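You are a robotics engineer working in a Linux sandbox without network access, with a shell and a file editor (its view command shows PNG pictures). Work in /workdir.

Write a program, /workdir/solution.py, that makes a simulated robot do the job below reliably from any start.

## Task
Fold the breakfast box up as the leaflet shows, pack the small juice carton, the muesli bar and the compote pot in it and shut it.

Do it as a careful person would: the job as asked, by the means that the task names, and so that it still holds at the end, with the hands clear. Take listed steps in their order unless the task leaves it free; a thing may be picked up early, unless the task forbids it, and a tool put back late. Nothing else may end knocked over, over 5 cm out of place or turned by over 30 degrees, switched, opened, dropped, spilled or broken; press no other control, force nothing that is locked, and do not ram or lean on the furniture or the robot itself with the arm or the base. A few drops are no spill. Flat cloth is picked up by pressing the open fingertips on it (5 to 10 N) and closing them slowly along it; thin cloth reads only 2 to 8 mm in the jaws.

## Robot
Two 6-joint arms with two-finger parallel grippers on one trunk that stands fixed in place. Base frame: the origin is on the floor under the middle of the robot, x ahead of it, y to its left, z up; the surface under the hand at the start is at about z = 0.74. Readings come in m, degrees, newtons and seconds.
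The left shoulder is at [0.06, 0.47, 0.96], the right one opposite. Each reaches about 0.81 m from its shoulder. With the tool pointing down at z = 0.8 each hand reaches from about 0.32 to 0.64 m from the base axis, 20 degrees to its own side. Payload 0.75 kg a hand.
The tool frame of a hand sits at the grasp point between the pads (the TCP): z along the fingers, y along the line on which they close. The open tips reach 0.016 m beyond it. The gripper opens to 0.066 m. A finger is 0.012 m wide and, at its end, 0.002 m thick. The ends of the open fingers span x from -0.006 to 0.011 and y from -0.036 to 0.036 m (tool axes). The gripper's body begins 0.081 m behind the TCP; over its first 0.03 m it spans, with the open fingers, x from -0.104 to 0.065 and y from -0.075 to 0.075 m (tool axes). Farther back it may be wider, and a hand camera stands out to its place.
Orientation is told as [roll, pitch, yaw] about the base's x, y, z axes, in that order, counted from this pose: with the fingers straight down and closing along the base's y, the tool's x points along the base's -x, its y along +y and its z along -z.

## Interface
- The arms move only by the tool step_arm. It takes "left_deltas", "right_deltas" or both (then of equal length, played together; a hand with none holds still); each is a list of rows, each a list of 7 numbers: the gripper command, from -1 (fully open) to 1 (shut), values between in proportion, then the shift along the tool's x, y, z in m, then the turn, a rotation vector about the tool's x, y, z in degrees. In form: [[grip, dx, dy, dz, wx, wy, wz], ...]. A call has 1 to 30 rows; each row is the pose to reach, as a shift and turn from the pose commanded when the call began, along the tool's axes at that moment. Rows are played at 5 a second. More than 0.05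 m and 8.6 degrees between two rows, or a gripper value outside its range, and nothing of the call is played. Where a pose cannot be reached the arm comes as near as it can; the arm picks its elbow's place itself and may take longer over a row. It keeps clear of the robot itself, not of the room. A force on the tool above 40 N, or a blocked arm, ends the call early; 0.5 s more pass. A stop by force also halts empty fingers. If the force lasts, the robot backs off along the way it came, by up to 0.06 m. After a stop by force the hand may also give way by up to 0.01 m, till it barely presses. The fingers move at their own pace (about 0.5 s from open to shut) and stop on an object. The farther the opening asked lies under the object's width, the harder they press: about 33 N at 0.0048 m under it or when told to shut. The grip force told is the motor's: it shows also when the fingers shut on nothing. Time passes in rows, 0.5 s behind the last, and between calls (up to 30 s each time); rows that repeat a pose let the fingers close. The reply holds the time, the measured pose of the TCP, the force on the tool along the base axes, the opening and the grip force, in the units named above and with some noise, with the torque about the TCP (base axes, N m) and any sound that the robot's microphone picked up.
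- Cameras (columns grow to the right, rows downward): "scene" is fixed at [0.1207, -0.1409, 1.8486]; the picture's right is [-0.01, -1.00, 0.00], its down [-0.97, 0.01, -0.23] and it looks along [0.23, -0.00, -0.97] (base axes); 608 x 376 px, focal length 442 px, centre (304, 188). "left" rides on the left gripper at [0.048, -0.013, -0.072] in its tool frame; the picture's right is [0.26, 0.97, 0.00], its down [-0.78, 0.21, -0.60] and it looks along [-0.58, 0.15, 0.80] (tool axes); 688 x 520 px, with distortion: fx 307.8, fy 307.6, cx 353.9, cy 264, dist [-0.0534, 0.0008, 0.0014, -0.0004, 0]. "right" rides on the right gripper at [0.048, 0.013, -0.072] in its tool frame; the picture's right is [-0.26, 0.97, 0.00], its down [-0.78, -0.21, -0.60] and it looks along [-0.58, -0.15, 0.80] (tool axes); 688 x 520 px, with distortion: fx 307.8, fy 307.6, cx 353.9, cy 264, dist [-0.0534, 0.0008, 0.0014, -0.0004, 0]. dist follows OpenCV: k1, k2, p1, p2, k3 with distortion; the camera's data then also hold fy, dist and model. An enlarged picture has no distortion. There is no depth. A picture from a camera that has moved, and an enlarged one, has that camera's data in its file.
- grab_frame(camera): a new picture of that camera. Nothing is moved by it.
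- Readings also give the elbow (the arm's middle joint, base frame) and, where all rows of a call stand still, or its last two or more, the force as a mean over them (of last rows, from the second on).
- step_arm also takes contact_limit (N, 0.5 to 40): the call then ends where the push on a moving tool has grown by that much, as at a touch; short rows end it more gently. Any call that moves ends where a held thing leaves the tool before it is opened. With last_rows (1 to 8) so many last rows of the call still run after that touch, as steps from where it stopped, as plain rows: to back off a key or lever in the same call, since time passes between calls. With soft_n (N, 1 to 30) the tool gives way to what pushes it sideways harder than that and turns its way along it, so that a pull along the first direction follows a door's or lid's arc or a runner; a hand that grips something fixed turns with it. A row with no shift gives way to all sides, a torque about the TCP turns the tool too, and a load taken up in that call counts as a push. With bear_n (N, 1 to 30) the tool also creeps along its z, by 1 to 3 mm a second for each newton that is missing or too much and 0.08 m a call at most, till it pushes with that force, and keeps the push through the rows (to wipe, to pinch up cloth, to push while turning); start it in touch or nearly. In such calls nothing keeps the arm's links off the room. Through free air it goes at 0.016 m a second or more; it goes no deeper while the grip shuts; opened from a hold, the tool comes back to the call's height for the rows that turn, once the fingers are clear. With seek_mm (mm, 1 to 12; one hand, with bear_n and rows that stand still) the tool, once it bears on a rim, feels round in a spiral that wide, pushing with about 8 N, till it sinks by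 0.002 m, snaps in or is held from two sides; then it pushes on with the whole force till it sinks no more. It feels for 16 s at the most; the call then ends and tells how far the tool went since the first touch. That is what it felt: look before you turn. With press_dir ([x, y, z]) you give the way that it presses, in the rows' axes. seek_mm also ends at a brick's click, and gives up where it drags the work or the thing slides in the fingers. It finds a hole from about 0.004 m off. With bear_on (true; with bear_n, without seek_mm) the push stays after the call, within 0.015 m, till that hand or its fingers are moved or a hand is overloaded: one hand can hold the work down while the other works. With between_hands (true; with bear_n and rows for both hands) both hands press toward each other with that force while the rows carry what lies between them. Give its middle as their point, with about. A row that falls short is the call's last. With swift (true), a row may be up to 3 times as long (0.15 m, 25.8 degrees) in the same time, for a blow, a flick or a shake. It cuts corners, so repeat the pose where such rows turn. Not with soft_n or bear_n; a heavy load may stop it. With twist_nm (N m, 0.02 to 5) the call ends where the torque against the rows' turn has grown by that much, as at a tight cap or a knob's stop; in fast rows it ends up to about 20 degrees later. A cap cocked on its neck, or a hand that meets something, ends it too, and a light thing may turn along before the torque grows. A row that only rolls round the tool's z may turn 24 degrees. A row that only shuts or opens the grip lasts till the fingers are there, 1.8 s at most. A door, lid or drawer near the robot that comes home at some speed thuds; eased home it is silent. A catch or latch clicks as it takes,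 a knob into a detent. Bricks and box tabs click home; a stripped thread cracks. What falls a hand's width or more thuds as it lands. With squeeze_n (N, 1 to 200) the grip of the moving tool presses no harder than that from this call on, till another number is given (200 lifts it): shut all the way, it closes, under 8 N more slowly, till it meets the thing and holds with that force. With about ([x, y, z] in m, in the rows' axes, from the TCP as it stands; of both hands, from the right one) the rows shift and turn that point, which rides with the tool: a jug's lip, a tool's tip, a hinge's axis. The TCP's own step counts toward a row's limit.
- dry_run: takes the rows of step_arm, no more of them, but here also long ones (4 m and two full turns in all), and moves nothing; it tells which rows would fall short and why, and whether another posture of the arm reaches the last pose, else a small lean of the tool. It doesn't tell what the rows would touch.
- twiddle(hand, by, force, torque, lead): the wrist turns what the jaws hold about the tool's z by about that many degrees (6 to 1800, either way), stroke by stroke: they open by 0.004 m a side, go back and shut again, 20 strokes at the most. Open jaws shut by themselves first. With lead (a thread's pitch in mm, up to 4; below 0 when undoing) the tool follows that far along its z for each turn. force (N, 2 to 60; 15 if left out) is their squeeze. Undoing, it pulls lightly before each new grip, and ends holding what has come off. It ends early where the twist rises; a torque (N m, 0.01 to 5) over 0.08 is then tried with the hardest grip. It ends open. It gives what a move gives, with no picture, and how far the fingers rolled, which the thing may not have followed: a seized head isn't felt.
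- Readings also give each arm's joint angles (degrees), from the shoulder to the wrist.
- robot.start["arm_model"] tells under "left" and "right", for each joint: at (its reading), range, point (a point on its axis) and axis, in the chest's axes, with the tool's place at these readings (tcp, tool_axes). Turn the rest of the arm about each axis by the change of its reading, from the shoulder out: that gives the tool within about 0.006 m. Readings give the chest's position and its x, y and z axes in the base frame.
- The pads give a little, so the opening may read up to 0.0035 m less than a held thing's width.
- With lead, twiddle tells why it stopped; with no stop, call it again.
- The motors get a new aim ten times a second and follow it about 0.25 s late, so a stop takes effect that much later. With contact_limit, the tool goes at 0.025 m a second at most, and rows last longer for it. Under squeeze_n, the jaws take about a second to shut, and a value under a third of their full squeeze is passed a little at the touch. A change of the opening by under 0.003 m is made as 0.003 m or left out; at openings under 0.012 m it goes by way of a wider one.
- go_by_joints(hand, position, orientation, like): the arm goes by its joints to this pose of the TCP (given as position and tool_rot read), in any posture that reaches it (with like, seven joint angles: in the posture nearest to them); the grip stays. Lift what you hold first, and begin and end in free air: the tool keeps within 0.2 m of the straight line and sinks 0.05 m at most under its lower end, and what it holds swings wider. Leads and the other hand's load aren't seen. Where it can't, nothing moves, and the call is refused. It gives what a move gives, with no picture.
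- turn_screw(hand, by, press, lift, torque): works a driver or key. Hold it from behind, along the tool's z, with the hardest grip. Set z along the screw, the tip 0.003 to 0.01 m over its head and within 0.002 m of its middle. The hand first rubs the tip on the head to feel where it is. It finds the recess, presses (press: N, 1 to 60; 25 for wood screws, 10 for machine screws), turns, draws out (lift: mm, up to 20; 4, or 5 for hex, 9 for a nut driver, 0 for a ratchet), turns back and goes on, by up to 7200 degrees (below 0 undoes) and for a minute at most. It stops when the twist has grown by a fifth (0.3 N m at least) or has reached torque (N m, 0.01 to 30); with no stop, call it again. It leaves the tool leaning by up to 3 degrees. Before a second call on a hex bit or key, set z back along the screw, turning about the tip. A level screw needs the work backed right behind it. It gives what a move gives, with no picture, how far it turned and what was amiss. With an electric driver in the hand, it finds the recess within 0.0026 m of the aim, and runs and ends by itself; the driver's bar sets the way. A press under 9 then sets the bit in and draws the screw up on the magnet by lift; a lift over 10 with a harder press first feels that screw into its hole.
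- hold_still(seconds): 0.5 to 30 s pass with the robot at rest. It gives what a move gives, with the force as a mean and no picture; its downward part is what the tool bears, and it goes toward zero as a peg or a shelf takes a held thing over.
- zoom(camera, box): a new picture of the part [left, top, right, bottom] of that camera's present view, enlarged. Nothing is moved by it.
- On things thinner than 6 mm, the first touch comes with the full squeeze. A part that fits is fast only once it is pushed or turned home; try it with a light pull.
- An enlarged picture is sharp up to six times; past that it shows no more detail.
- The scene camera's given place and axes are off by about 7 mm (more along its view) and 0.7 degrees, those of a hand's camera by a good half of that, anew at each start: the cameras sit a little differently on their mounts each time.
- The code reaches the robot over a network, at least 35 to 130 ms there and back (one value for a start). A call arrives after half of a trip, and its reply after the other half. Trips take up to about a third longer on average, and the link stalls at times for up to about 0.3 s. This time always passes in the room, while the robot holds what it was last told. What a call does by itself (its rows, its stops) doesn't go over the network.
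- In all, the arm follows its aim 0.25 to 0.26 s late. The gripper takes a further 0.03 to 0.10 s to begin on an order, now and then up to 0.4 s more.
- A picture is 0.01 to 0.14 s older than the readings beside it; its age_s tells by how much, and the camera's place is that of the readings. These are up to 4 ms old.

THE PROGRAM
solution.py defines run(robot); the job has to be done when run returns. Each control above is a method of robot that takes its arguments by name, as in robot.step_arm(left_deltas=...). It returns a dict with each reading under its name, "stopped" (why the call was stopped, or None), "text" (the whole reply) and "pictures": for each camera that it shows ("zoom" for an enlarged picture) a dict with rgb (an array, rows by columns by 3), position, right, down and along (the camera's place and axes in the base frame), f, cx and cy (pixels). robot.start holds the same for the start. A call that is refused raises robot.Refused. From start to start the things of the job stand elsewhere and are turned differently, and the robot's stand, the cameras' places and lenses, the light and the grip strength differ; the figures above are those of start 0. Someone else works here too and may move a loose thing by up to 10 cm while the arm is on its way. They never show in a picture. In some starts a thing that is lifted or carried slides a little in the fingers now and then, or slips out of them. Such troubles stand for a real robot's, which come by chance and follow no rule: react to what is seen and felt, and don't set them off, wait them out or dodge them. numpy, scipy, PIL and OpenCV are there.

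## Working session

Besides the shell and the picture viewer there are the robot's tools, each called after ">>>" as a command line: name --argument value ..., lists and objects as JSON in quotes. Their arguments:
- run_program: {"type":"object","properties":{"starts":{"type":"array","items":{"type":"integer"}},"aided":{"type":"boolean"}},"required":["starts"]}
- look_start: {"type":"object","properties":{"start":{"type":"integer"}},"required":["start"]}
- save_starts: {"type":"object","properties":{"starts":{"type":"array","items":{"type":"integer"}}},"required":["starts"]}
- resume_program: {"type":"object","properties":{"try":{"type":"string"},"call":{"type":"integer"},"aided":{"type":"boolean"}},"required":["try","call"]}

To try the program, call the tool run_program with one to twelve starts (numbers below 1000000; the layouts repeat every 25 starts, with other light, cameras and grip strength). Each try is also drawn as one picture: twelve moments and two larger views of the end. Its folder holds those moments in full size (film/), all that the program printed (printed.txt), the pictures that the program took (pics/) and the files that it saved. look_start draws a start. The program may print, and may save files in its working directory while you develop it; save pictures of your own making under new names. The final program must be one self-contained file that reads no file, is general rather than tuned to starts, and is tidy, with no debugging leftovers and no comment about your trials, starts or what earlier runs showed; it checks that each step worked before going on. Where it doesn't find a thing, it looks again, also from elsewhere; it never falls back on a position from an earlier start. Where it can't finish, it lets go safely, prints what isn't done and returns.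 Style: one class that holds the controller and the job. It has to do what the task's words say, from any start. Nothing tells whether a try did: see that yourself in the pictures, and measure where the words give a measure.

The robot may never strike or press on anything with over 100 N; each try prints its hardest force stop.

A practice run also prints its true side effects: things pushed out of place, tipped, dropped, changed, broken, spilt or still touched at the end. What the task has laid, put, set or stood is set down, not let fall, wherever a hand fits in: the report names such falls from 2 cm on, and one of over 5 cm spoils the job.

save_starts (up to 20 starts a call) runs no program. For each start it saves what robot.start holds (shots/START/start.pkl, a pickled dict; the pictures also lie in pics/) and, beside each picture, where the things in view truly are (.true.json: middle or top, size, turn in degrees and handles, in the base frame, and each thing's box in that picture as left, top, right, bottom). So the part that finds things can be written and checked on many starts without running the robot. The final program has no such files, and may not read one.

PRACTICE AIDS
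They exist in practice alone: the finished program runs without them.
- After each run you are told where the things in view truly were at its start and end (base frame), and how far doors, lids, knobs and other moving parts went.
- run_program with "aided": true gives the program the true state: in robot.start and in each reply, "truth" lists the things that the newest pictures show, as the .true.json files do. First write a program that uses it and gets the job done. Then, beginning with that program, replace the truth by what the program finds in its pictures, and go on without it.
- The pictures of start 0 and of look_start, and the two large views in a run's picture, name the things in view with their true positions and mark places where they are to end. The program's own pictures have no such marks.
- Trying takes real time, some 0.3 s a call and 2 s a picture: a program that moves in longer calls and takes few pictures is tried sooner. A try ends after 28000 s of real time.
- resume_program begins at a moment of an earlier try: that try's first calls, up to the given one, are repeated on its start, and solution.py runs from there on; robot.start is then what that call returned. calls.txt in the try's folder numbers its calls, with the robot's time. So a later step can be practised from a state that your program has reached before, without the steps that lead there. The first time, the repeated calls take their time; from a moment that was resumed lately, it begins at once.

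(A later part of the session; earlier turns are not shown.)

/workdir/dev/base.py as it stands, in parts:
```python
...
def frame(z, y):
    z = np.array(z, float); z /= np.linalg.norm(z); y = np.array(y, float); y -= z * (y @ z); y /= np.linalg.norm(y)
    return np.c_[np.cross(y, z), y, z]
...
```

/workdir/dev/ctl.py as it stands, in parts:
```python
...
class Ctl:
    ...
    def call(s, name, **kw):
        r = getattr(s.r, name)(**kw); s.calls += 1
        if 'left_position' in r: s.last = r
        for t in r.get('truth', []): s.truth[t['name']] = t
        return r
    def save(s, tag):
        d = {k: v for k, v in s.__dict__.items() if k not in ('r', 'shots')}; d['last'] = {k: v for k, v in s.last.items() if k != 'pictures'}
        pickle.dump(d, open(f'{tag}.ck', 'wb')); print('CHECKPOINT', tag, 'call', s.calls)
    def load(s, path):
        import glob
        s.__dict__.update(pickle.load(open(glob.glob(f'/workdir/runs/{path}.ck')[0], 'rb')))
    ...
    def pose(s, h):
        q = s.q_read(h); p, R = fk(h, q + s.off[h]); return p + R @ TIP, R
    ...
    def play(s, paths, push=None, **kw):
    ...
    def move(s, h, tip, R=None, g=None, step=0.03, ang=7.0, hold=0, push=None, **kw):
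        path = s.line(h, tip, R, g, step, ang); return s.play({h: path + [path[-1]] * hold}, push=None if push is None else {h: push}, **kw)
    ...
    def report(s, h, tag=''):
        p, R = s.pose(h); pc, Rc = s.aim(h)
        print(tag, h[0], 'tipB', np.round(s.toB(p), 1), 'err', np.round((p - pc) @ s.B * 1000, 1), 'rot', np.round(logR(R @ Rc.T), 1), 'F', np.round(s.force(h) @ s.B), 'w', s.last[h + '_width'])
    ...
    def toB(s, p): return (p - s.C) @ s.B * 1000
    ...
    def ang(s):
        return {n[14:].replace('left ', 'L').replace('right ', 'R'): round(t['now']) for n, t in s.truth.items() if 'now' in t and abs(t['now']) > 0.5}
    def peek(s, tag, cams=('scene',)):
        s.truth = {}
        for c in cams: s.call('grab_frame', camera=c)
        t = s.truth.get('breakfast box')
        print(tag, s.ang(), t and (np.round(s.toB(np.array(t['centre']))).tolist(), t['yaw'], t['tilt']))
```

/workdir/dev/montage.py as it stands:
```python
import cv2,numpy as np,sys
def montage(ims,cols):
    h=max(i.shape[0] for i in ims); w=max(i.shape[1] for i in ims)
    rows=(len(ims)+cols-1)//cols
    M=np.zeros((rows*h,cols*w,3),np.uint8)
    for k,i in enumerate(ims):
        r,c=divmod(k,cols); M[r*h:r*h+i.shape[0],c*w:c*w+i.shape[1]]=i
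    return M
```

```bash
cd /workdir; cat dev/base.py dev/ctl.py dev/vis.py dev/show.py
```

```text
import time
import numpy as np
from scipy.spatial.transform import Rotation as Rot

DOWN = np.diag([-1.0, 1.0, -1.0])
def rpy_to_R(rpy): return Rot.from_euler('xyz', rpy, degrees=True).as_matrix() @ DOWN
def R_to_rpy(R): return Rot.from_matrix(R @ DOWN).as_euler('xyz', degrees=True)
def rv(v): return Rot.from_rotvec(v, degrees=True).as_matrix()
def logR(R): return Rot.from_matrix(R).as_rotvec(degrees=True)
np.set_printoptions(precision=4, suppress=True, linewidth=200)

class Bot:
    def __init__(s, robot):
        s.r = robot; s.last = robot.start
        s.cmd = {h: s.meas(h) for h in ('left', 'right')}
        s.grip = {h: 1 - 2 * min(s.last[h + '_width'] / 0.066, 1) for h in ('left', 'right')}
    def meas(s, h):
        return np.array(s.last[h + '_position']), rpy_to_R(s.last[h + '_tool_rot'])
    def rows(s, h, poses, grips):
        p0, R0 = s.cmd[h]
        return [[float(g)] + [float(v) for v in (p - p0) @ R0] + [float(v) for v in logR(R0.T @ R)] for (p, R), g in zip(poses, grips)]
    def play(s, paths, **kw):
        n = max(len(v) for v in paths.values())
        paths = {h: v + [v[-1]] * (n - len(v)) for h, v in paths.items()}
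        for i in range(0, n, 30):
            a = {h + '_deltas': s.rows(h, [x[:2] for x in v[i:i + 30]], [x[2] for x in v[i:i + 30]]) for h, v in paths.items()}
            s.last = s.r.step_arm(**a, **kw)
            for h, v in paths.items():
                s.cmd[h] = v[i:i + 30][-1][:2]; s.grip[h] = v[i:i + 30][-1][2]
            if s.last['stopped']:
                print('STOPPED', s.last['stopped'])
                for h in paths: s.cmd[h] = s.meas(h)
                break
        return s.last
    def line(s, h, p, R=None, g=None, step=0.03, ang=7.0, n=None, start=None):
        p0, R0 = start or s.cmd[h]
        p = np.array(p, float); R = R0 if R is None else R
        w = logR(R0.T @ R)
        n = n or max(1, int(np.ceil(max(np.linalg.norm(p - p0) / step, np.linalg.norm(w) / ang))))
        g = s.grip[h] if g is None else g
        return [(p0 + (p - p0) * k / n, R0 @ rv(w * k / n), g) for k in range(1, n + 1)]
    def move(s, h, p, R=None, g=None, step=0.03, ang=7.0, hold=0, **kw):
        path = s.line(h, p, R, g, step, ang)
        return s.play({h: path + [path[-1]] * hold}, **kw)
    def report(s, h, tag=''):
        p, R = s.meas(h); pc, Rc = s.cmd[h]
        print(tag, h, 't', s.last['time'], 'p', p, 'err mm', np.round((p - pc) * 1000, 1), 'rot err', np.round(logR(R @ Rc.T), 1), 'F', s.last[h + '_wrist_force'], 'q', s.last[h + '_joint angles'], 'w', s.last[h + '_width'])

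def project(c, P):
    A = np.array([c['right'], c['down'], c['along']]); q = (np.atleast_2d(P) - c['position']) @ A.T
    x, y = q[:, 0] / q[:, 2], q[:, 1] / q[:, 2]
    if c.get('dist') is not None:
        k1, k2, p1, p2, k3 = c['dist']; r = x * x + y * y; k = 1 + k1 * r + k2 * r * r + k3 * r ** 3
        x, y = x * k + 2 * p1 * x * y + p2 * (r + 2 * x * x), y * k + p1 * (r + 2 * y * y) + 2 * p2 * x * y
    return np.c_[c['f'] * x + c['cx'], c.get('fy', c['f']) * y + c['cy']]
def zoom_at(robot, c, name, P, half):
    u, v = project(c, P)[0]; H, W = c['rgb'].shape[:2]
    hw, hh = half, half * H / W
    u = np.clip(u, hw, W - hw); v = np.clip(v, hh, H - hh)
    return robot.zoom(camera=name, box=[int(u - hw), int(v - hh), int(u + hw), int(v + hh)])

L1, L2, L3 = 0.3059, 0.300, 0.1998
SIDE = {'left': -1.0, 'right': 1.0}
CT = np.array([[0, 0, 1.0], [0, 1, 0], [-1, 0, 0]])
QLIM = np.array([[-175, 175], [-104, 70], [2, 178], [-175, 175], [-105, 126], [-175, 175.]])
def Rx(a): a = np.radians(a); c, s = np.cos(a), np.sin(a); return np.array([[1, 0, 0], [0, c, -s], [0, s, c]])
def Ry(a): a = np.radians(a); c, s = np.cos(a), np.sin(a); return np.array([[c, 0, s], [0, 1, 0], [-s, 0, c]])
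def Rz(a): a = np.radians(a); c, s = np.cos(a), np.sin(a); return np.array([[c, -s, 0], [s, c, 0], [0, 0, 1]])
def shoulder(h): return np.array([0.06, -0.47 * SIDE[h], 0.96])
def fk(h, q, full=False):
    s = SIDE[h]; A = Rz(s * q[0])
    e = shoulder(h) + A @ Ry(q[1] + 11.31) @ [0, 0, L1]
    B = A @ Ry(q[1] + q[2] - 90); w = e + B[:, 0] * L2
    R = B @ Rx(s * q[3]) @ Ry(q[4]) @ Rx(s * q[5]) @ CT
    return (w + R[:, 2] * L3, R, e, w) if full else (w + R[:, 2] * L3, R)
def ik(h, p, R, near=None):
    s = SIDE[h]; w = p - R[:, 2] * L3 - shoulder(h)
    phi = np.degrees(np.arctan2(w[1], w[0])); r = np.hypot(w[0], w[1]); d = np.hypot(r, w[2])
    if d > L1 + L2 - 1e-4 or d < 0.05: return None
    up = np.degrees(np.arctan2(w[2], r))
    a1 = np.degrees(np.arccos((L1 ** 2 + d * d - L2 ** 2) / (2 * L1 * d))); a2 = np.degrees(np.arccos((L2 ** 2 + d * d - L1 ** 2) / (2 * L2 * d)))
    q2 = 90 - up - a1 - 11.31; b = a2 - up
    M = (Rz(phi) @ Ry(b)).T @ R @ CT.T
    q5 = np.degrees(np.arccos(np.clip(M[0, 0], -1, 1))); q4 = np.degrees(np.arctan2(M[1, 0], -M[2, 0])); q6 = np.degrees(np.arctan2(M[0, 1], M[0, 2]))
    wrap = lambda a: (a + 180) % 360 - 180
    sols = [np.array([s * phi, q2, b - q2 + 90, s * wrap(q4 + k), g * q5, s * wrap(q6 + k)]) for k, g in ((0, 1), (180, -1))]
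    if near is None: return sols[0]
    return min(sols, key=lambda q: np.abs(q - near).sum())
def q6(a): return np.array([a[0], a[1], a[3], a[4], a[5], a[6]])
def frame(z, y):
    z = np.array(z, float); z /= np.linalg.norm(z); y = np.array(y, float); y -= z * (y @ z); y /= np.linalg.norm(y)
    return np.c_[np.cross(y, z), y, z]
def angles(r):
    return {t['name'][14:].replace('left ', 'L').replace('right ', 'R'): round(t['now']) for t in r.get('truth', []) if 'now' in t and abs(t['now']) > 0.5}
def thing(r, name):
    return next((t for t in r['truth'] if t['name'] == name), None)
def jac(h, q, tip=np.zeros(3)):
    p, R, e, w = fk(h, q, True); s = SIDE[h]; S = shoulder(h); A = Rz(s * q[0]); B = A @ Ry(q[1] + q[2] - 90); p = p + R @ tip
    ax = [np.array([0, 0, s]), A[:, 1], A[:, 1], s * B[:, 0], (B @ Rx(s * q[3]))[:, 1], s * R[:, 2]]
    return np.array([np.r_[np.cross(a, p - c), a] for a, c in zip(ax, [S, S, e, w, w, w])]).T
import pickle, os
from vis import *
from scipy.optimize import least_squares
HANDS = ('left', 'right')
LAG = np.array([0.12, 0.73, 0.42, 0.19, 0.24, 0.16])
STIFF = np.array([86, 190, 190, 30, 80, 8.0])
TIP = np.array([0.003, 0.0, 0.016])
def sag(h, q):
    p, R, e, w = fk(h, q, True); S = shoulder(h); u = Rz(SIDE[h] * q[0])[:, 0]
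    ms = [(0.8, (S + 2 * e) / 3), (0.35, (e + w) / 2), (0.4, 0.2 * e + 0.8 * w), (0.8, w + 0.088 * R[:, 2] - 0.017 * R[:, 0])]
    return np.array([0, 1.42 * sum(m * (c - S) @ u for m, c in ms), 1.2 * sum(m * (c - e) @ u for m, c in ms[1:]), 0, 0, 0])
def grip_for(w): return float(np.clip(1 - 2 * w / 0.066, -1, 1))

class Ctl:
    def __init__(s, robot):
        s.r = robot; s.last = robot.start; s.calls = 0
        s.off = {h: np.zeros(6) for h in HANDS}; s.mount = {}; s.shots = []
        s.cmd = {}; s.goal = {}; s.dirn = {h: np.zeros(6) for h in HANDS}; s.grip = {h: -1.0 for h in HANDS}
        s.truth = {}
        for h in HANDS:
            if h + '_position' not in s.last: continue
            q = s.q_read(h); s.cmd[h] = fk(h, q - sag(h, q) * 0.5); s.goal[h] = q
            if h in robot.start.get('pictures', {}):
                p, R = fk(h, q); v = View(robot.start['pictures'][h]); s.mount[h] = (R.T @ (v.pos - p), R.T @ v.R)
        s.mount0 = dict(s.mount)
    def call(s, name, **kw):
        r = getattr(s.r, name)(**kw); s.calls += 1
        if 'left_position' in r: s.last = r
        for t in r.get('truth', []): s.truth[t['name']] = t
        return r
    def save(s, tag):
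        d = {k: v for k, v in s.__dict__.items() if k not in ('r', 'shots')}; d['last'] = {k: v for k, v in s.last.items() if k != 'pictures'}
        pickle.dump(d, open(f'{tag}.ck', 'wb')); print('CHECKPOINT', tag, 'call', s.calls)
    def load(s, path):
        import glob
        s.__dict__.update(pickle.load(open(glob.glob(f'/workdir/runs/{path}.ck')[0], 'rb')))
    def q_read(s, h):
        q = q6(s.last[h + '_joint angles']); r = ik(h, np.array(s.last[h + '_position']), rpy_to_R(s.last[h + '_tool_rot']), q)
        return q if r is None or np.abs(r - q).max() > 0.5 else r
    def pose(s, h):
        q = s.q_read(h); p, R = fk(h, q + s.off[h]); return p + R @ TIP, R
    def aim(s, h):
        p, R = fk(h, s.goal[h] + s.off[h]); return p + R @ TIP, R
    def force(s, h): return np.array(s.last[h + '_wrist_force'])
    def solve(s, h, tip, R, near):
        q = ik(h, tip - R @ TIP, R, near + s.off[h])
        if q is None: raise RuntimeError(f'{h} out of reach {tip}')
        q = q - s.off[h]
        if (q < QLIM[:, 0]).any() or (q > QLIM[:, 1]).any(): raise RuntimeError(f'{h} joint limit {q}')
        return q
    def line(s, h, tip, R=None, g=None, step=0.03, ang=7.0, n=None, start=None):
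        p0, R0 = start[:2] if start else s.aim(h)
        tip = np.array(tip, float); R = R0 if R is None else R; w = logR(R0.T @ R)
        n = n or max(1, int(np.ceil(max(np.linalg.norm(tip - p0) / step, np.linalg.norm(w) / ang))))
        g = (start[2] if start else s.grip[h]) if g is None else g
        return [(p0 + (tip - p0) * k / n, R0 @ rv(w * k / n), g) for k in range(1, n + 1)]
    def via(s, h, pts, **kw):
        path = []
        for w in pts: path += s.line(h, *w, start=path[-1] if path else None, **kw)
        return path
    def play(s, paths, push=None, **kw):
        n = max(len(v) for v in paths.values()); plan = {}
        for h, v in paths.items():
            q, d, out = s.goal[h], s.dirn[h], []; qm = s.q_read(h)
            for k, (tip, R, g) in enumerate(v + [v[-1]] * (n - len(v))):
                q1 = s.solve(h, tip, R, q); dq = q1 - (q if k or np.abs(qm - q).max() > 1.5 else qm)
                d = np.clip(np.where(dq * d < 0, 0, d) + dq / (0.5 * LAG + 0.05), -1, 1)
                q = q1; give = 0
                if push and h in push:
                    F = np.array(push[h], float); F = F if F.ndim == 1 else F[min(k, len(F) - 1)]
                    give = np.degrees(jac(h, q, TIP)[:3].T @ F / STIFF)
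                    if np.abs(dq).max() < 0.3: d = np.clip(give / LAG * 2, -1, 1)
                out.append((fk(h, q - sag(h, q) + LAG * d + give), g, q, d))
            plan[h] = out
        # rows that are too long are halved
        k = 0
        while k < n:
            far = False
            for h, v in plan.items():
                a = v[k - 1][0] if k else s.cmd[h]; b = v[k][0]
                far |= np.linalg.norm(a[0] - b[0]) > 0.048 or np.linalg.norm(logR(a[1].T @ b[1])) > 8.4
            if far:
                for h, v in plan.items():
                    a = v[k - 1][0] if k else s.cmd[h]; b = v[k][0]
                    v.insert(k, (((a[0] + b[0]) / 2, a[1] @ rv(logR(a[1].T @ b[1]) / 2)),) + v[k][1:])
                n += 1
            else: k += 1
        for i in range(0, n, 30):
            a = {}
            for h, v in plan.items():
                p0, R0 = s.cmd[h]
                a[h + '_deltas'] = [[float(g)] + ((p - p0) @ R0).tolist() + logR(R0.T @ R).tolist() for (p, R), g, _, _ in v[i:i + 30]]
            r = s.call('step_arm', **a, **kw); why = r['stopped']
            for h, v in plan.items():
                v = v[i:i + 30]
                if not why: s.cmd[h], s.grip[h], s.goal[h], s.dirn[h] = v[-1]; continue
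                q = s.q_read(h); p, R = fk(h, q)
                row = min(int(why.split('row ')[1].split()[0].strip(':,')), len(v)) - 1 if 'row ' in why else len(v) - 1
                if 'on the row' in why:
                    pts = [s.cmd[h]] + [x[0] for x in v[:row + 1]]; best = None
                    for A, B in list(zip(pts[:-1], pts[1:]))[-1:]:
                        e = B[0] - A[0]; t = np.clip((p - A[0]) @ e / max(e @ e, 1e-12), 0, 1)
                        s.cmd[h] = (A[0] + t * e, A[1] @ rv(logR(A[1].T @ B[1]) * t))
                else: s.cmd[h] = (p, R)
                s.grip[h] = v[row][1]; s.goal[h] = q; s.dirn[h] = np.zeros(6)
            if why:
                if 'as much as was asked' not in why: print('STOPPED', why)
                return why
            if 'short' in r['text']: print('SHORT', [l for l in r['text'].split('\n') if 'short' in l])
    def move(s, h, tip, R=None, g=None, step=0.03, ang=7.0, hold=0, push=None, **kw):
        path = s.line(h, tip, R, g, step, ang); return s.play({h: path + [path[-1]] * hold}, push=None if push is None else {h: push}, **kw)
    def sync(s, h):
        """Makes the commanded pose known."""
        p, R = s.cmd[h]; rpy = np.round(R_to_rpy(R), 3)
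        s.call('go_by_joints', hand=h, position=p.tolist(), orientation=rpy.tolist(), like=s.last[h + '_joint angles']); s.cmd[h] = (p, rpy_to_R(rpy))
    def report(s, h, tag=''):
        p, R = s.pose(h); pc, Rc = s.aim(h)
        print(tag, h[0], 'tipB', np.round(s.toB(p), 1), 'err', np.round((p - pc) @ s.B * 1000, 1), 'rot', np.round(logR(R @ Rc.T), 1), 'F', np.round(s.force(h) @ s.B), 'w', s.last[h + '_width'])
    def W(s, x, y, z): return s.C + s.B @ np.array([x, y, z]) / 1000
    def toB(s, p): return (p - s.C) @ s.B * 1000
    def cam_pose(s, h, q, off=None, mount=None):
        p, R = fk(h, q + (s.off[h] if off is None else off)); pc, Rc = mount or s.mount[h]
        return p + R @ pc, R @ Rc
    def look(s, h):
        v = View(s.call('grab_frame', camera=h)['pictures'][h])
        if h != 'scene':
            v.q = s.q_read(h); v.hand = h; v.pos, v.R = s.cam_pose(h, v.q)
            v.mask = finger_mask(v, s.mount[h][1], s.mount[h][0], s.last[h + '_width'], grow=14)
        return v
    def calib_shot(s, h):
        v = s.look(h); best = None
        for radii in ((12, 6, 3, 3), (40, 24, 12, 6, 3, 3), (70, 40, 24, 12, 6, 3, 3)):
            f = fit_flat(v, v.R.T @ s.B, v.R.T @ (s.C - v.pos), v.mask, radii)
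            if f and (best is None or f['n'] > best['n']): best = f
            if f and f['n'] > 0.85 * f['seen']: break
        f = best
        if f and f['n'] > 60 and f['n'] > 0.65 * f['seen']: s.shots.append((h, v.q, f)); s.calib_fit()
        else: print('bad shot', h, f and (f['n'], f['seen']))
    def calib_fit(s, verbose=False):
        def parts(x):
            off = {h: x[12 * i:12 * i + 6] for i, h in enumerate(HANDS)}
            mount = {h: (s.mount0[h][0] + x[12 * i + 6:12 * i + 9] / 1000, rv(x[12 * i + 9:12 * i + 12]) @ s.mount0[h][1]) for i, h in enumerate(HANDS)}
            return off, mount, np.array([x[24], x[25], 740]) / 1000, Rz(x[26])
        Ls = [np.linalg.cholesky(np.linalg.inv(np.linalg.inv(f['H']) + np.diag([0.0004 ** 2] * 3 + [0.0015 ** 2] * 3))).T for _, _, f in s.shots]
        def resid(x):
            off, mount, C, B = parts(x); o = []
            for (h, q, f), L in zip(s.shots, Ls):
                pc, Rc = s.cam_pose(h, q, off[h], mount[h]); Rb, tb = Rc.T @ B, Rc.T @ (C - pc); D = Rb @ f['R'].T
                o.append(L @ np.r_[D @ (f['c0'] - f['t']) + tb - f['c0'], np.radians(logR(D))])
            return np.r_[np.ravel(o), x[:24] / np.tile([1.2, 0.8, 0.8, 3, 1.5, 3, 4, 4, 4, 0.35, 0.35, 0.35], 2), (x[24:] - s.guess) / [15, 15, 2]]
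        if not hasattr(s, 'x'): s.guess = np.r_[s.C[:2] * 1000, np.degrees(np.arctan2(s.B[1, 0], s.B[0, 0]))]; s.x = np.r_[np.zeros(24), s.guess]
        r = least_squares(resid, s.x, loss='soft_l1', f_scale=2); s.x = r.x; s.off, s.mount, s.C, s.B = parts(r.x)
        if verbose: print('calib', r.x.round(1), 'res', np.abs(r.fun[:-27]).reshape(-1, 6).max(1).round(1))
    def calibrate(s):
        park = {'left': [0.33, 0.36, 0.98], 'right': [0.33, -0.42, 0.98]}
        s.play({h: s.line(h, park[h], DOWN) for h in HANDS})
        for h in HANDS: s.sync(h)
        for h in HANDS:
            sd = SIDE[h]
            for x, y, z, roll, pitch, yaw in [(0.38, 0.14, 0.89, 10, 0, 0), (0.36, 0.16, 0.85, 40, -10, -20), (0.33, 0.08, 0.85, 25, -15, 30), (0.36, 0.10, 0.86, 5, 5, 90), (0.40, 0.02, 0.85, 40, -15, 70), (0.42, 0.1, 0.84, 20, 10, 0)]:
                s.move(h, [x, s.C[1] - sd * y, z], Rx(sd * roll) @ Ry(pitch) @ Rz(sd * yaw) @ DOWN, hold=1); s.calib_shot(h)
            s.move(h, park[h], DOWN)
        s.calib_fit(True)
    def ang(s):
        return {n[14:].replace('left ', 'L').replace('right ', 'R'): round(t['now']) for n, t in s.truth.items() if 'now' in t and abs(t['now']) > 0.5}
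    def peek(s, tag, cams=('scene',)):
        s.truth = {}
        for c in cams: s.call('grab_frame', camera=c)
        t = s.truth.get('breakfast box')
        print(tag, s.ang(), t and (np.round(s.toB(np.array(t['centre']))).tolist(), t['yaw'], t['tilt']))
import cv2
from base import *
from scipy.ndimage import gaussian_filter1d

T = 0.0016
def _mirror(poly): return [(-x, y) for x, y in poly[::-1]]
def _panels():
    ear = [(103.5, 61), (154.5, 61.3), (158.3, 65), (158.3, 99.5), (133, 113.5), (103.5, 115.5)]
    wing = [(98, 119.3), (106, 120.5), (114, 124.5), (122.5, 131), (131, 140.5), (139, 152.5), (147.5, 167.5), (147.5, 209.3), (98, 227)]
    tuck = [(93.6, 231.1), (93.6, 262), (91.9, 270.6), (87.2, 277.8), (80, 282.5), (71.6, 284.2)]
    rect = lambda a, b, c, d: [(a, c), (b, c), (b, d), (a, d)]
    P = {'floor': (None, None, None, rect(-105.7, 105.7, -58.5, 58.5)),
         'front': ('floor', (0, -58.5), (-1, 0), rect(-104, 104, -117.3, -58.5)),
         'back': ('floor', (0, 58.5), (1, 0), rect(-104, 104, 58.5, 116.5)),
         'lid': ('back', (0, 116.5), (1, 0), rect(-98, 98, 116.5, 231.1)),
         'tuck': ('lid', (0, 231.1), (1, 0), tuck + _mirror(tuck))}
    for s, k in ((1, 'R'), (-1, 'L')):
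        m = (lambda p: p) if s > 0 else _mirror
        P[k + 'fear'] = ('front', (s * 103.5, 0), (0, -s), m([(x, -y) for x, y in ear[::-1]]))
        P[k + 'bear'] = ('back', (s * 103.5, 0), (0, -s), m(ear))
        P[k + 'wing'] = ('lid', (s * 98, 0), (0, -s), m(wing))
        P[k + 'out'] = ('floor', (s * 105.7, 0), (0, -s), m(rect(105.7, 163.7, -59.7, 59.7)))
        P[k + 'top'] = (k + 'out', (s * 163.7, 0), (0, -s), m(rect(163.7, 168.6, -56.8, 56.8)))
        P[k + 'in'] = (k + 'top', (s * 168.6, 0), (0, -s), m([(168.6, -56.6), (226, -54.2), (226, 54.2), (168.6, 56.6)]))
    return {n: (p, None if h is None else np.r_[h, 0] / 1000, None if a is None else np.r_[a, 0.0], np.c_[poly, np.zeros(len(poly))] / 1000) for n, (p, h, a, poly) in P.items()}
PANELS = _panels()
NAMES = list(PANELS)
def panel_frames(ang):
    """Mid-plane frames (R, t) of the panels in the box frame."""
    F = {'floor': (np.eye(3), np.array([0, 0, T / 2]))}
    for n in NAMES[1:]:
        par, h, a, _ = PANELS[n]; Rp, tp = F[par]
        R = Rx(ang.get(n, 0) * a[0]) if a[0] else Ry(ang.get(n, 0) * a[1])
        F[n] = (Rp @ R, tp + Rp @ (h - R @ h))
    return F

def flat_edges(step=0.005):
    """Points on the flat blank's top outline and slots, with normals from light to dark."""
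    right = [(11, -117.3), (103.5, -117.3), None, (104.5, -115.5), (133, -113.5), (158.3, -99.5), (158.3, -65), None,
             (168.6, -56.6), (226, -54.2), (226, -44), None, (226, -18), (226, 18), None, (226, 44), (226, 54.2), (168.6, 56.6), None,
             (158.3, 65), (158.3, 99.5), (133, 113.5), (112, 115), None,
             (106, 120.5), (114, 124.5), (122.5, 131), (131, 140.5), (139, 152.5), (147.5, 167.5), (147.5, 209.3), (98, 227), None,
             (93.6, 232), (93.6, 262), (91.9, 270.6), (87.2, 277.8), (80, 282.5), (71.6, 284.2), (0, 284.2), None]
    for a, b in ((18.8, 43.3), (-43.3, -18.8)):
        right += [(100, a), (100, b), (103.7, b), (103.7, a), (100, a), None]
    right += [(108, -61), (154, -61.3), None, (163, -59.7), (112, -59.7), None, (112, 59.7), (163, 59.7), None, (154, 61.3), (108, 61), None][:0]
    P, N = [], []
    for a, b in zip(right[:-1], right[1:]):
        if a is None or b is None: continue
        a, b = np.array(a) / 1000, np.array(b) / 1000; L = np.linalg.norm(b - a); n = max(1, int(round(L / step))); d = (b - a) / L
        for k in range(n):
            p = a + (b - a) * (k + 0.5) / n
            for s in (1, -1):
                P.append([s * p[0], p[1], T]); N.append([s * d[1], -d[0], 0])
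    return np.array(P), np.array(N)
FLAT_P, FLAT_N = flat_edges()

class View:
    def __init__(s, pic):
        s.pic = pic; s.pos = np.array(pic['position'], float)
        U, _, V = np.linalg.svd(np.array([pic['right'], pic['down'], pic['along']], float).T); s.R = U @ V
        s.rgb = pic['rgb']; s.H, s.W = s.rgb.shape[:2]
        s.gray = np.log(cv2.GaussianBlur(s.rgb.astype(np.float32).mean(2), (0, 0), 0.7) + 8)
    def pix(s, q):
        c = s.pic; z = np.maximum(q[..., 2], 1e-3); x, y = q[..., 0] / z, q[..., 1] / z
        if c.get('dist') is not None:
            k1, k2, p1, p2, k3 = c['dist']; r = np.minimum(x * x + y * y, 4); k = 1 + k1 * r + k2 * r * r + k3 * r ** 3
            x, y = x * k + 2 * p1 * x * y + p2 * (r + 2 * x * x), y * k + p1 * (r + 2 * y * y) + 2 * p2 * x * y
        return np.stack([c['f'] * x + c['cx'] - 0.5, c.get('fy', c['f']) * y + c['cy'] - 0.5], -1)
    def inside(s, uv, m=3): return (uv[..., 0] > m) & (uv[..., 0] < s.W - 1 - m) & (uv[..., 1] > m) & (uv[..., 1] < s.H - 1 - m)
    def sample(s, uv, img=None):
        uv = uv.astype(np.float32)
        return cv2.remap(s.gray if img is None else img, uv[..., 0], uv[..., 1], cv2.INTER_LINEAR, borderMode=cv2.BORDER_REPLICATE)

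def finger_hulls(width):
    """Convex pieces of the fingers in the tool frame."""
    out = []
    for s in (1, -1):
        rings = [(0.016, -0.003, 0.0085, 0.001), (-0.038, -0.029, 0.0175, 0.024), (-0.05, -0.035, 0.029, 0.025), (-0.076, -0.028, 0.024, 0.025)]
        for a, b in ((0, 1), (1, 3)):
            out.append(np.array([[x, s * (width / 2 + y), z] for z, x0, x1, th in rings[a:b + 1] for x in (x0, x1) for y in (0, th)]))
    return out
def finger_mask(v, Rc, pc, width, grow=7):
    """Rc, pc: camera in the tool frame."""
    m = np.zeros((v.H, v.W), np.uint8)
    for hull in finger_hulls(width):
        t = np.linspace(0, 1, 6)[:, None, None, None]
        q = ((hull[:, None] * t + hull[None] * (1 - t)).reshape(-1, 3) - pc) @ Rc
        q = q[q[:, 2] > 0.01]
        if len(q) > 2: cv2.fillConvexPoly(m, cv2.convexHull(np.clip(v.pix(q), -3000, 3000).astype(np.int32)), 1)
    return cv2.dilate(m, np.ones((2 * grow + 1, 2 * grow + 1), np.uint8))

def fit_flat(v, Rb, tb, mask=None, radii=(40, 24, 12, 6, 3, 3), prior=(0.03, 0.1)):
    """Refines the box pose (Rb, tb) in the camera frame."""
    R0, t0 = Rb.copy(), tb.copy()
    for rad in radii:
        q = FLAT_P @ Rb.T + tb; uv = v.pix(q)
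        tang = v.pix(q + 1e-4 * np.cross([0, 0, 1], FLAT_N) @ Rb.T) - uv; out = v.pix(q + 1e-4 * FLAT_N @ Rb.T) - uv
        n = np.c_[tang[:, 1], -tang[:, 0]]; n /= np.linalg.norm(n, axis=1, keepdims=True) + 1e-12; n *= np.sign((n * out).sum(1))[:, None]
        ok = (q[:, 2] > 0.02) & v.inside(uv)
        if ok.sum() < 12: return None
        q, uv, n = q[ok], uv[ok], n[ok]
        k = np.arange(-rad - 1, rad + 1.01, 0.5); S = uv[:, None] + k[None, :, None] * n[:, None]
        t = np.c_[-n[:, 1], n[:, 0]][:, None]
        prof = np.exp((v.sample(S) + v.sample(S + t) + v.sample(S - t)) / 3)
        g = -np.gradient(prof, axis=1) * 2 / np.median(prof.max(1))
        bad = ~v.inside(S, 1)
        if mask is not None: bad |= v.sample(S, mask) > 0
        g[bad] = 0
        sc = np.minimum(g, 0.06 + 0.1 * g) * np.exp(-0.5 * (k / rad) ** 2); sc[:, [0, -1]] = -1
        sc[:, 1:-1][(g[:, 1:-1] < g[:, :-2]) | (g[:, 1:-1] < g[:, 2:])] = -1
        j = np.clip(sc.argmax(1), 1, len(k) - 2); i = np.arange(len(j))
        a, b, c = g[i, j - 1], g[i, j], g[i, j + 1]
        d = k[j] + 0.25 * np.clip((a - c) / np.minimum(a - 2 * b + c, -1e-9), -1, 1)
        good = (sc[i, j] > 0.015) & ~bad[i, len(k) // 2]; seen = (~bad[i, len(k) // 2]).sum()
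        if good.sum() < 12: return None
        q, uv, n, d = q[good], uv[good], n[good], d[good]
        c0 = q.mean(0); J = []
        for e in np.eye(3): J.append(((v.pix(q + 1e-5 * e) - uv) * n).sum(1) / 1e-5)
        for e in np.eye(3): J.append(((v.pix(q + 1e-5 * np.cross(e, q - c0)) - uv) * n).sum(1) / 1e-5)
        J = np.array(J).T; x = np.zeros(6)
        Pi = np.diag([1 / prior[0] ** 2] * 3 + [1 / prior[1] ** 2] * 3)
        x0 = np.r_[(R0 @ Rb.T @ (c0 - tb) + t0) - c0, np.radians(logR(R0 @ Rb.T))]
        for sg in np.geomspace(rad, max(rad / 8, 0.5), 8):
            w = 1 / (1 + ((d - J @ x) / sg) ** 2) ** 2 / sg ** 2 / 4
            H = J.T @ (J * w[:, None]); x = np.linalg.solve(H + Pi, J.T @ (w * d) + Pi @ x0)
        dR = rv(np.degrees(x[3:])); Rb = dR @ Rb; tb = dR @ (tb - c0) + c0 + x[:3]
    r = d - J @ x
    return dict(R=Rb, t=tb, n=int((np.abs(r) < 1.2).sum()), seen=int(seen), rms=float(np.sqrt(np.mean(r[np.abs(r) < 1.2] ** 2))), H=H, c0=c0, uv=uv + n * d[:, None], r=r)
def draw_flat(v, f, mask=None):
    im = (255 * (v.rgb[:, :, ::-1] / 255.) ** 0.6).astype(np.uint8).copy()
    if mask is not None: im[mask > 0, 0] = 160
    if f:
        q = FLAT_P @ f['R'].T + f['t']
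        for u in v.pix(q[q[:, 2] > 0.02]): cv2.circle(im, tuple(np.clip(u, -99, 999).round().astype(int)), 1, (0, 0, 255), -1)
        for u in f['uv'][np.abs(f['r']) < 1.2]: cv2.circle(im, tuple(u.round().astype(int)), 1, (0, 255, 0), -1)
        cv2.putText(im, f"{f['n']}/{f['seen']} {f['rms']:.2f}", (5, 20), 0, 0.6, (0, 255, 255), 2)
    return im
#!/usr/bin/env python3
# usage: show.py run pattern [cols] [scale] [gamma] [first] [last] -> dev/a.png
import sys,glob,os; sys.path.insert(0,'/workdir/dev')
from montage import *
run=sorted(glob.glob(f'/workdir/runs/*{sys.argv[1]}*'))[-1] if sys.argv[1]!='last' else sorted(glob.glob('/workdir/runs/*'),key=lambda p:int(os.path.basename(p).split('_')[0]))[-1]
pat=sys.argv[2]; cols=int(sys.argv[3]) if len(sys.argv)>3 else 3; sc=float(sys.argv[4]) if len(sys.argv)>4 else 1; g=float(sys.argv[5]) if len(sys.argv)>5 else 0.7
fs=[]
for p in pat.split(','): fs+=glob.glob(f'{run}/pics/*{p}*.png')
fs=sorted(set(f for f in fs if not os.path.basename(f).startswith('000')),key=lambda p:int(os.path.basename(p).split('_')[0]))
a=int(sys.argv[6]) if len(sys.argv)>6 else 0; z=int(sys.argv[7]) if len(sys.argv)>7 else None
fs=fs[a:z]; ims=[]
for f in fs:
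    i=cv2.imread(f); i=(255*(i/255.)**g).astype(np.uint8); i=cv2.resize(i,None,fx=sc,fy=sc,interpolation=cv2.INTER_AREA)
    cv2.putText(i,os.path.basename(f)[:-4],(3,14),0,0.5,(0,255,255),1); ims.append(i)
cv2.imwrite('/workdir/dev/a.png',montage(ims,cols)); print(run,len(ims))
```

View /workdir/start0/pics/000_scene.png

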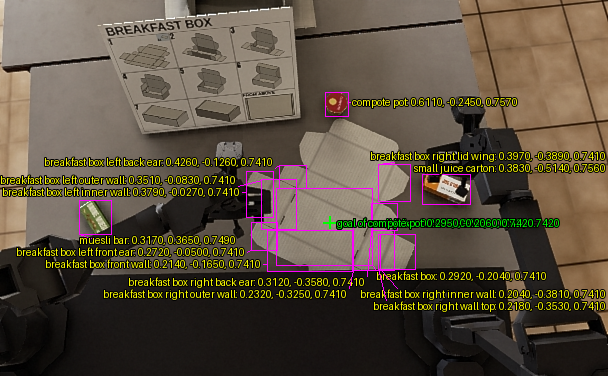

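```bash
cd /workdir; ls runs; ls runs/013*; cat runs/013*/printed.txt; ls runs/013*/film; cat shots/14/pics/*scene.true.json 2>/dev/null | head -c 3000; ls shots/14 shots/14/pics
```

```text
003_start0
004_start0
005_start23
006_start23
007_start0
008_start14
009_start14
009_start4
010_start10
010_start14
011_start14
012_start14
013_start14
calls.txt
film
film.png
lift.ck
pics
printed.txt
solution.py
 l tipB [ 0.4 -0.2  2.8] err [ 0.4 -0.2  0.8] rot [0.1 0.2 0.2] F [-8. -5.  5.] w 0.0
 l tipB [ 0.4 -0.3  2.6] err [ 0.  -0.1 -0.2] rot [0.2 0.1 0.1] F [ 6.  3. 18.] w 0.0
[232.1  -0.    7.6] r tipB [199.8  -0.   14.5] err [ 1.1 -0.  -0.4] rot [-0.2 -0.2 -0.4] F [-1.  3.  4.] w 0.0659
above {} ([2.0, 0.0, 1.0], -88.0, 0)
[232.1  -1.5   1.3] r tipB [199.9  -1.5   8.2] err [ 1.1 -1.5  0.3] rot [-0.2  0.3 -0.2] F [ 11. -10.  12.] w 0.0659
touch {} ([2.0, 0.0, 1.0], -88.0, 0)
[232.1  -1.1   1.1] r tipB [199.8  -1.1   8. ] err [ 6.1 -1.1 -0.2] rot [-0.5  0.6 -0.8] F [ 13. -10.  14.] w 0.0659
in {} ([2.0, 0.0, 1.0], -88.0, 0)
[225.9   1.4   1.8] r tipB [193.6   1.4   8.7] err [-0.1  1.4  0.5] rot [ 0.1  0.1 -0.1] F [ 9. -5.  6.] w 0.0659
press {} ([1.0, 0.0, 1.0], -88.0, 0)
[225.7   2.2   4.1] r tipB [193.4   2.2  11. ] err [-0.3  2.2 -0.2] rot [ 0.2  0.  -0.3] F [-2.  7. -8.] w 0.0659
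3 {'Router wall': 1} ([1.0, 0.0, 1.0], -88.0, 0)
[225.4   2.4   9.8] r tipB [193.1   2.4  16.7] err [-0.1  2.4  0.5] rot [ 0.4 -0.1 -0.4] F [-2.  7. -8.] w 0.0659
8 {'Rinner wall': 3, 'Rwall top': 3, 'Router wall': 1} ([1.0, 0.0, 1.0], -88.0, 0)
[215.9  -2.3  18.5] r tipB [183.6  -2.3  25.4] err [-8.2 -2.3  2.3] rot [ 0.8 -0.2  0.1] F [ 0. -1. -8.] w 0.0659
15 {'Rinner wall': 1, 'Rwall top': 1} ([1.0, 0.0, 1.0], -88.0, 0)
[215.3  -2.2  26.3] r tipB [183.1  -2.2  33.2] err [-5.3 -2.2  0.7] rot [ 0.8 -0.1  0.1] F [-0.  1. -8.] w 0.0659
25 {'Rinner wall': 1, 'Rwall top': 1} ([1.0, 0.0, 1.0], -88.0, 0)
CHECKPOINT lift call 50
00_43s.png
01_43s.png
02_49s.png
03_49s.png
04_49s.png
05_55s.png
06_55s.png
07_60s.png
08_60s.png
09_60s.png
10_64s.png
11_64s.png
{"time_s": 0.0, "things": [{"name": "breakfast box", "centre": [0.292, 0.058, 0.741], "size": [0.211, 0.117, 0.002], "yaw": -88.0, "tilt": 0, "foot_top_z": [0.74, 0.742], "box": [232, 189, 305, 248]}, {"name": "small juice carton", "centre": [0.486, -0.257, 0.756], "size": [0.105, 0.047, 0.033], "yaw": 114.0, "tilt": 0, "foot_top_z": [0.74, 0.773], "box": [369, 262, 418, 307]}, {"name": "breakfast box inside", "top": [0.296, 0.058, 0.742], "size": [0.172, 0.091], "yaw": -88.0}, {"name": "muesli bar", "centre": [0.459, 0.269, 0.749], "size": [0.1, 0.04, 0.018], "yaw": 77.0, "tilt": 0, "foot_top_z": [0.74, 0.758], "box": [295, 127, 303, 155]}, {"name": "compote pot", "centre": [0.666, -0.156, 0.757], "size": [0.058, 0.058, 0.035], "yaw": 39.0, "tilt": 0, "foot_top_z": [0.74, 0.775], "box": [423, 211, 447, 236]}, {"name": "breakfast box right outer wall", "centre": [0.297, -0.077, 0.741], "moves": "turns", "axis": [-1.0, -0.03, 0.0], "pivot": [0.296, -0.048, 0.741], "now": 0.0, "shut_open": [90.0, 0.0], "box": [283, 238, 316,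 270]}, {"name": "breakfast box right wall top", "centre": [0.298, -0.108, 0.741], "moves": "turns", "axis": [-1.0, -0.03, 0.0], "pivot": [0.298, -0.106, 0.741], "now": 0.0, "shut_open": [90.0, 0.0], "box": [284, 257, 316, 272]}, {"name": "breakfast box left outer wall", "centre": [0.288, 0.193, 0.741], "moves": "turns", "axis": [1.0, 0.03, 0.0], "pivot": [0.289, 0.163, 0.741], "now": 0.0, "shut_open": [90.0, 0.0], "box": [223, 171, 250, 195]}, {"name": "breakfast box right inner wall", "centre": [0.299, -0.139, 0.741], "handles": [[0.3, -0.16, 0.741]], "moves": "turns", "axis": [-1.0, -0.03, 0.0], "pivot": [0.298, -0.111, 0.741], "now": 0.0, "shut_open": [90.0, 0.0], "box": [284, 258, 326, 295]}, {"name": "breakfast box right front ear", "centre": [0.211, -0.074, 0.741], "handles": [[0.215, -0.095, 0.741]], "moves": "turns", "axis": [-1.0, -0.03, 0.0], "pivot": [0.208, -0.048, 0.741], "now": -0.0, "shut_open": [90.0, 0.0]}, {"name": "breakfast box left back ear", "centre": [0.374, 0.19, 0.741], "handles": [[0.369, 0.21, 0.741]], "moves": "turns", "axis": [1.0, 0.03, 0.0], "pivot": [0.377, 0.164, 0.741], "now": 0.0, "shut_open": [90.0, 0.0]}, {"name": "breakfast box left wall top", "centre": [0.287, 0.224, 0.741], "moves": "turns", "axis": [1.0, 0.03, 0.0], "pivot": [0.287, 0.221, 0.741], "now": 0.0, "shut_open": [90.0, 0.0], "box": [224, 169, 251, 180]}, {"name": "breakfast box left inner wall", "centre": [0.286, 0.255, 0.741], "handles": [[0.285, 0.276, 0.741]], "moves": "turns", "axis": [1.0, 0.03, 0.0], "pivot": [0.287, 0.226, 0.741], "now": 0.0, "shut_open": [90.0, 0.0], "box": [218, 157, 252, 179]}, {"name": "breakfast box right back ear", "centre": [0.383, -0.069, 0.741], "handles": [[0.379, -0.089, 0.741]], "moves": "turns", "axis": [-1.0, -0.03, 0.0], "pivot": [0.384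, -0.043, 0.741], "now": 0.0, "shut_open": [90.0, 0.0], "box": [306, 229, 329, 253]}, {"name": "breakfast box left front ear", "centre": [0.202, 0.184, 0.74shots/14:
pics
start.pkl

shots/14/pics:
000_left.json
000_left.png
000_left.true.json
000_right.json
000_right.png
000_right.true.json
000_scene.json
000_scene.png
000_scene.true.json
```

```bash
cd /workdir; python3 - <<'E'
import json,glob,numpy as np
seen={}
for f in glob.glob('shots/14/pics/*.true.json'):
    for t in json.load(open(f))['things']: seen[t['name']]=t
b=seen['breakfast box']; C=np.array(b['centre']); a=np.radians(b['yaw']); B=np.array([[np.cos(a),-np.sin(a),0],[np.sin(a),np.cos(a),0],[0,0,1]])
for n,t in seen.items():
    print(n, {k:v for k,v in t.items() if k not in('name','box','centre','pivot','axis','handles')}, 'H', [np.round((np.array(h)-C)@B*1000) for h in t.get('handles',[])])
E
ls runs/003*/pics runs/004*/pics | head -50; ls dev
```

```text
breakfast box {'size': [0.211, 0.117, 0.002], 'yaw': -88.0, 'tilt': 0, 'foot_top_z': [0.74, 0.742]} H []
small juice carton {'size': [0.105, 0.047, 0.033], 'yaw': 114.0, 'tilt': 0, 'foot_top_z': [0.74, 0.773]} H []
breakfast box inside {'top': [0.296, 0.058, 0.742], 'size': [0.172, 0.091], 'yaw': -88.0} H []
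muesli bar {'size': [0.1, 0.04, 0.018], 'yaw': 77.0, 'tilt': 0, 'foot_top_z': [0.74, 0.758]} H []
compote pot {'size': [0.058, 0.058, 0.035], 'yaw': 39.0, 'tilt': 0, 'foot_top_z': [0.74, 0.775]} H []
breakfast box right outer wall {'moves': 'turns', 'now': 0.0, 'shut_open': [90.0, 0.0]} H []
breakfast box right wall top {'moves': 'turns', 'now': 0.0, 'shut_open': [90.0, 0.0]} H []
breakfast box left outer wall {'moves': 'turns', 'now': 0.0, 'shut_open': [90.0, 0.0]} H []
breakfast box right inner wall {'moves': 'turns', 'now': 0.0, 'shut_open': [90.0, 0.0]} H [array([218.,   0.,   0.])]
breakfast box right front ear {'moves': 'turns', 'now': -0.0, 'shut_open': [90.0, 0.0]} H [array([150., -82.,   0.])]
breakfast box left back ear {'moves': 'turns', 'now': 0.0, 'shut_open': [90.0, 0.0]} H [array([-149.,   82.,    0.])]
breakfast box left wall top {'moves': 'turns', 'now': 0.0, 'shut_open': [90.0, 0.0]} H []
breakfast box left inner wall {'moves': 'turns', 'now': 0.0, 'shut_open': [90.0, 0.0]} H [array([-218.,    1.,    0.])]
breakfast box right back ear {'moves': 'turns', 'now': 0.0, 'shut_open': [90.0, 0.0]} H [array([150.,  82.,   0.])]
breakfast box left front ear {'moves': 'turns', 'now': -0.0, 'shut_open': [90.0, 0.0]} H [array([-150.,  -82.,    0.])]
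breakfast box back wall {'moves': 'turns', 'now': -0.0, 'shut_open': [90.0, 0.0]} H []
runs/003_start0/pics:
000_left.json
000_left.png
000_right.json
000_right.png
000_scene.json
000_scene.png
001_zoom.json
001_zoom.png
002_zoom.json
002_zoom.png
003_zoom.json
003_zoom.png
004_zoom.json
004_zoom.png
005_zoom.json
005_zoom.png
006_zoom.json
006_zoom.png
007_zoom.json
007_zoom.png
008_zoom.json
008_zoom.png
009_zoom.json
009_zoom.png
010_zoom.json
010_zoom.png
011_zoom.json
011_zoom.png

runs/004_start0/pics:
000_left.json
000_left.png
000_right.json
000_right.png
000_scene.json
000_scene.png
024_left.json
024_left.png
029_left.json
029_left.png
030_zoom.json
030_zoom.png
__pycache__
a.png
base.py
cal1.pkl
cal1.py
cal2.py
ctl.py
fr.py
fr2.py
fr3.py
fr4.py
m0.png
m1.png
m2.png
montage.py
rect0.py
show.py
vis.py
```

```bash
cd /workdir; python3 dev/show.py 003 zoom 3 0.8 0.8
```

```text
/workdir/runs/003_start0 11
```

View /workdir/dev/a.png

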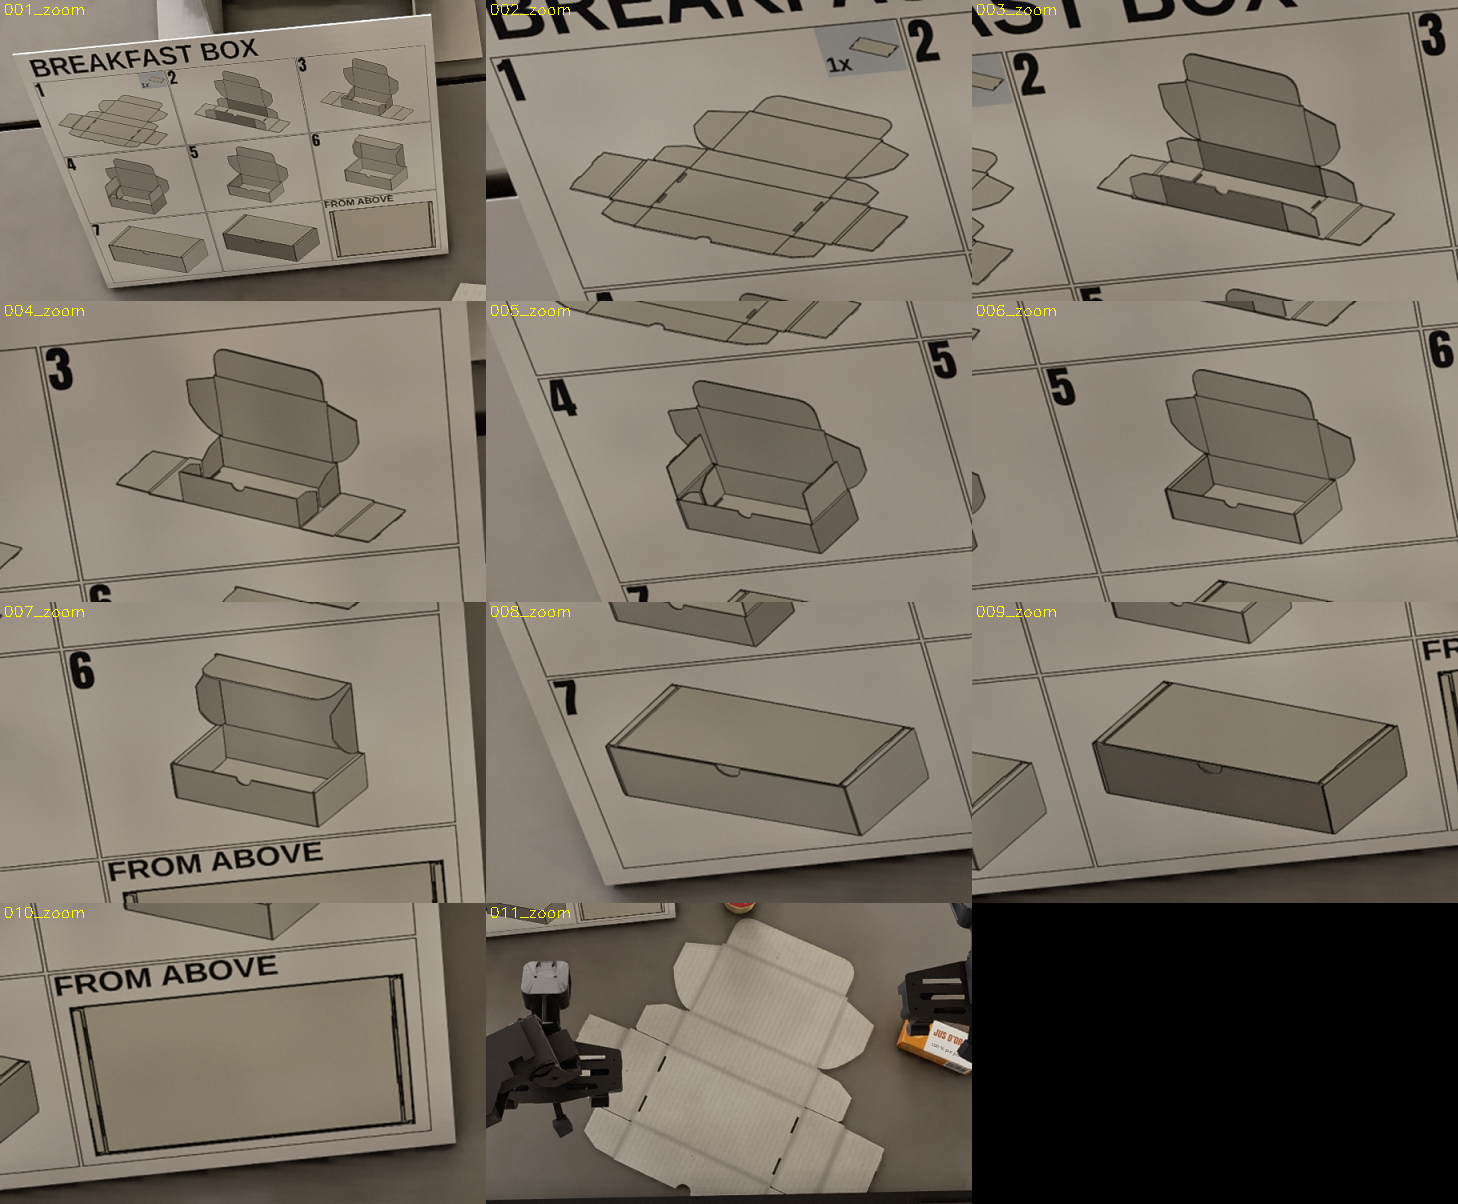

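```bash
cd /workdir; sed -i 's/round(t\[.now.\]) for n, t in s.truth/round(t["now"], 1) for n, t in s.truth/' dev/ctl.py; cat > solution.py <<'E'
import sys; sys.path.insert(0,'/workdir/dev')
from ctl import *
def run(robot):
    s=Ctl(robot); s.load('011*/cal')
    B,W=s.B,s.W
    RL=frame(B@[0.3,0,-1],B@[-1,0,0])
    s.move('left',W(-20,82,60),RL,g=1)
    s.move('left',W(-20,82,8),step=0.015); s.move('left',W(-20,82,2)); s.report('left')
    s.move('left',s.pose('left')[0],push=[0,0,-12]); s.report('left')
    a=np.radians(80)
    RR=frame(B@[-np.cos(a),0,-np.sin(a)],B@[-1,0,0]); o=RR[:,1]*0.033; h='right'
    def rep(tag): s.report(h,np.round(s.toB(s.pose(h)[0]-o),1)); print('   ',tag,s.ang())
    s.move(h,W(164,82,100)+o,RR); s.peek('see',('right',))
    s.move(h,W(164,82,8)+o,RR,step=0.015); rep('above')
    s.move(h,W(164,82,1)+o); rep('touch')
    z0=s.toB(s.pose(h)[0]-o)[2]
    s.move(h,W(158,82,z0)+o,push=B@[-6,0,0]); rep('press')
    path=[];F=[]
    for th in (5,12,20,28,35):
        t=np.radians(th); u=np.array([np.cos(t),0,np.sin(t)])
        path.append((W(103.5+54.5*u[0],82,z0+54.5*u[2])+o,RR,-1)); F.append(B@(-5*u))
    s.play({h:path},push={h:F}); rep('lifted')
    s.move(h,W(170,82,30)+o); rep('released')
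    s.call('hold_still',seconds=5); rep('later')
    s.save('lift')
E
```

```text
(no output)
```

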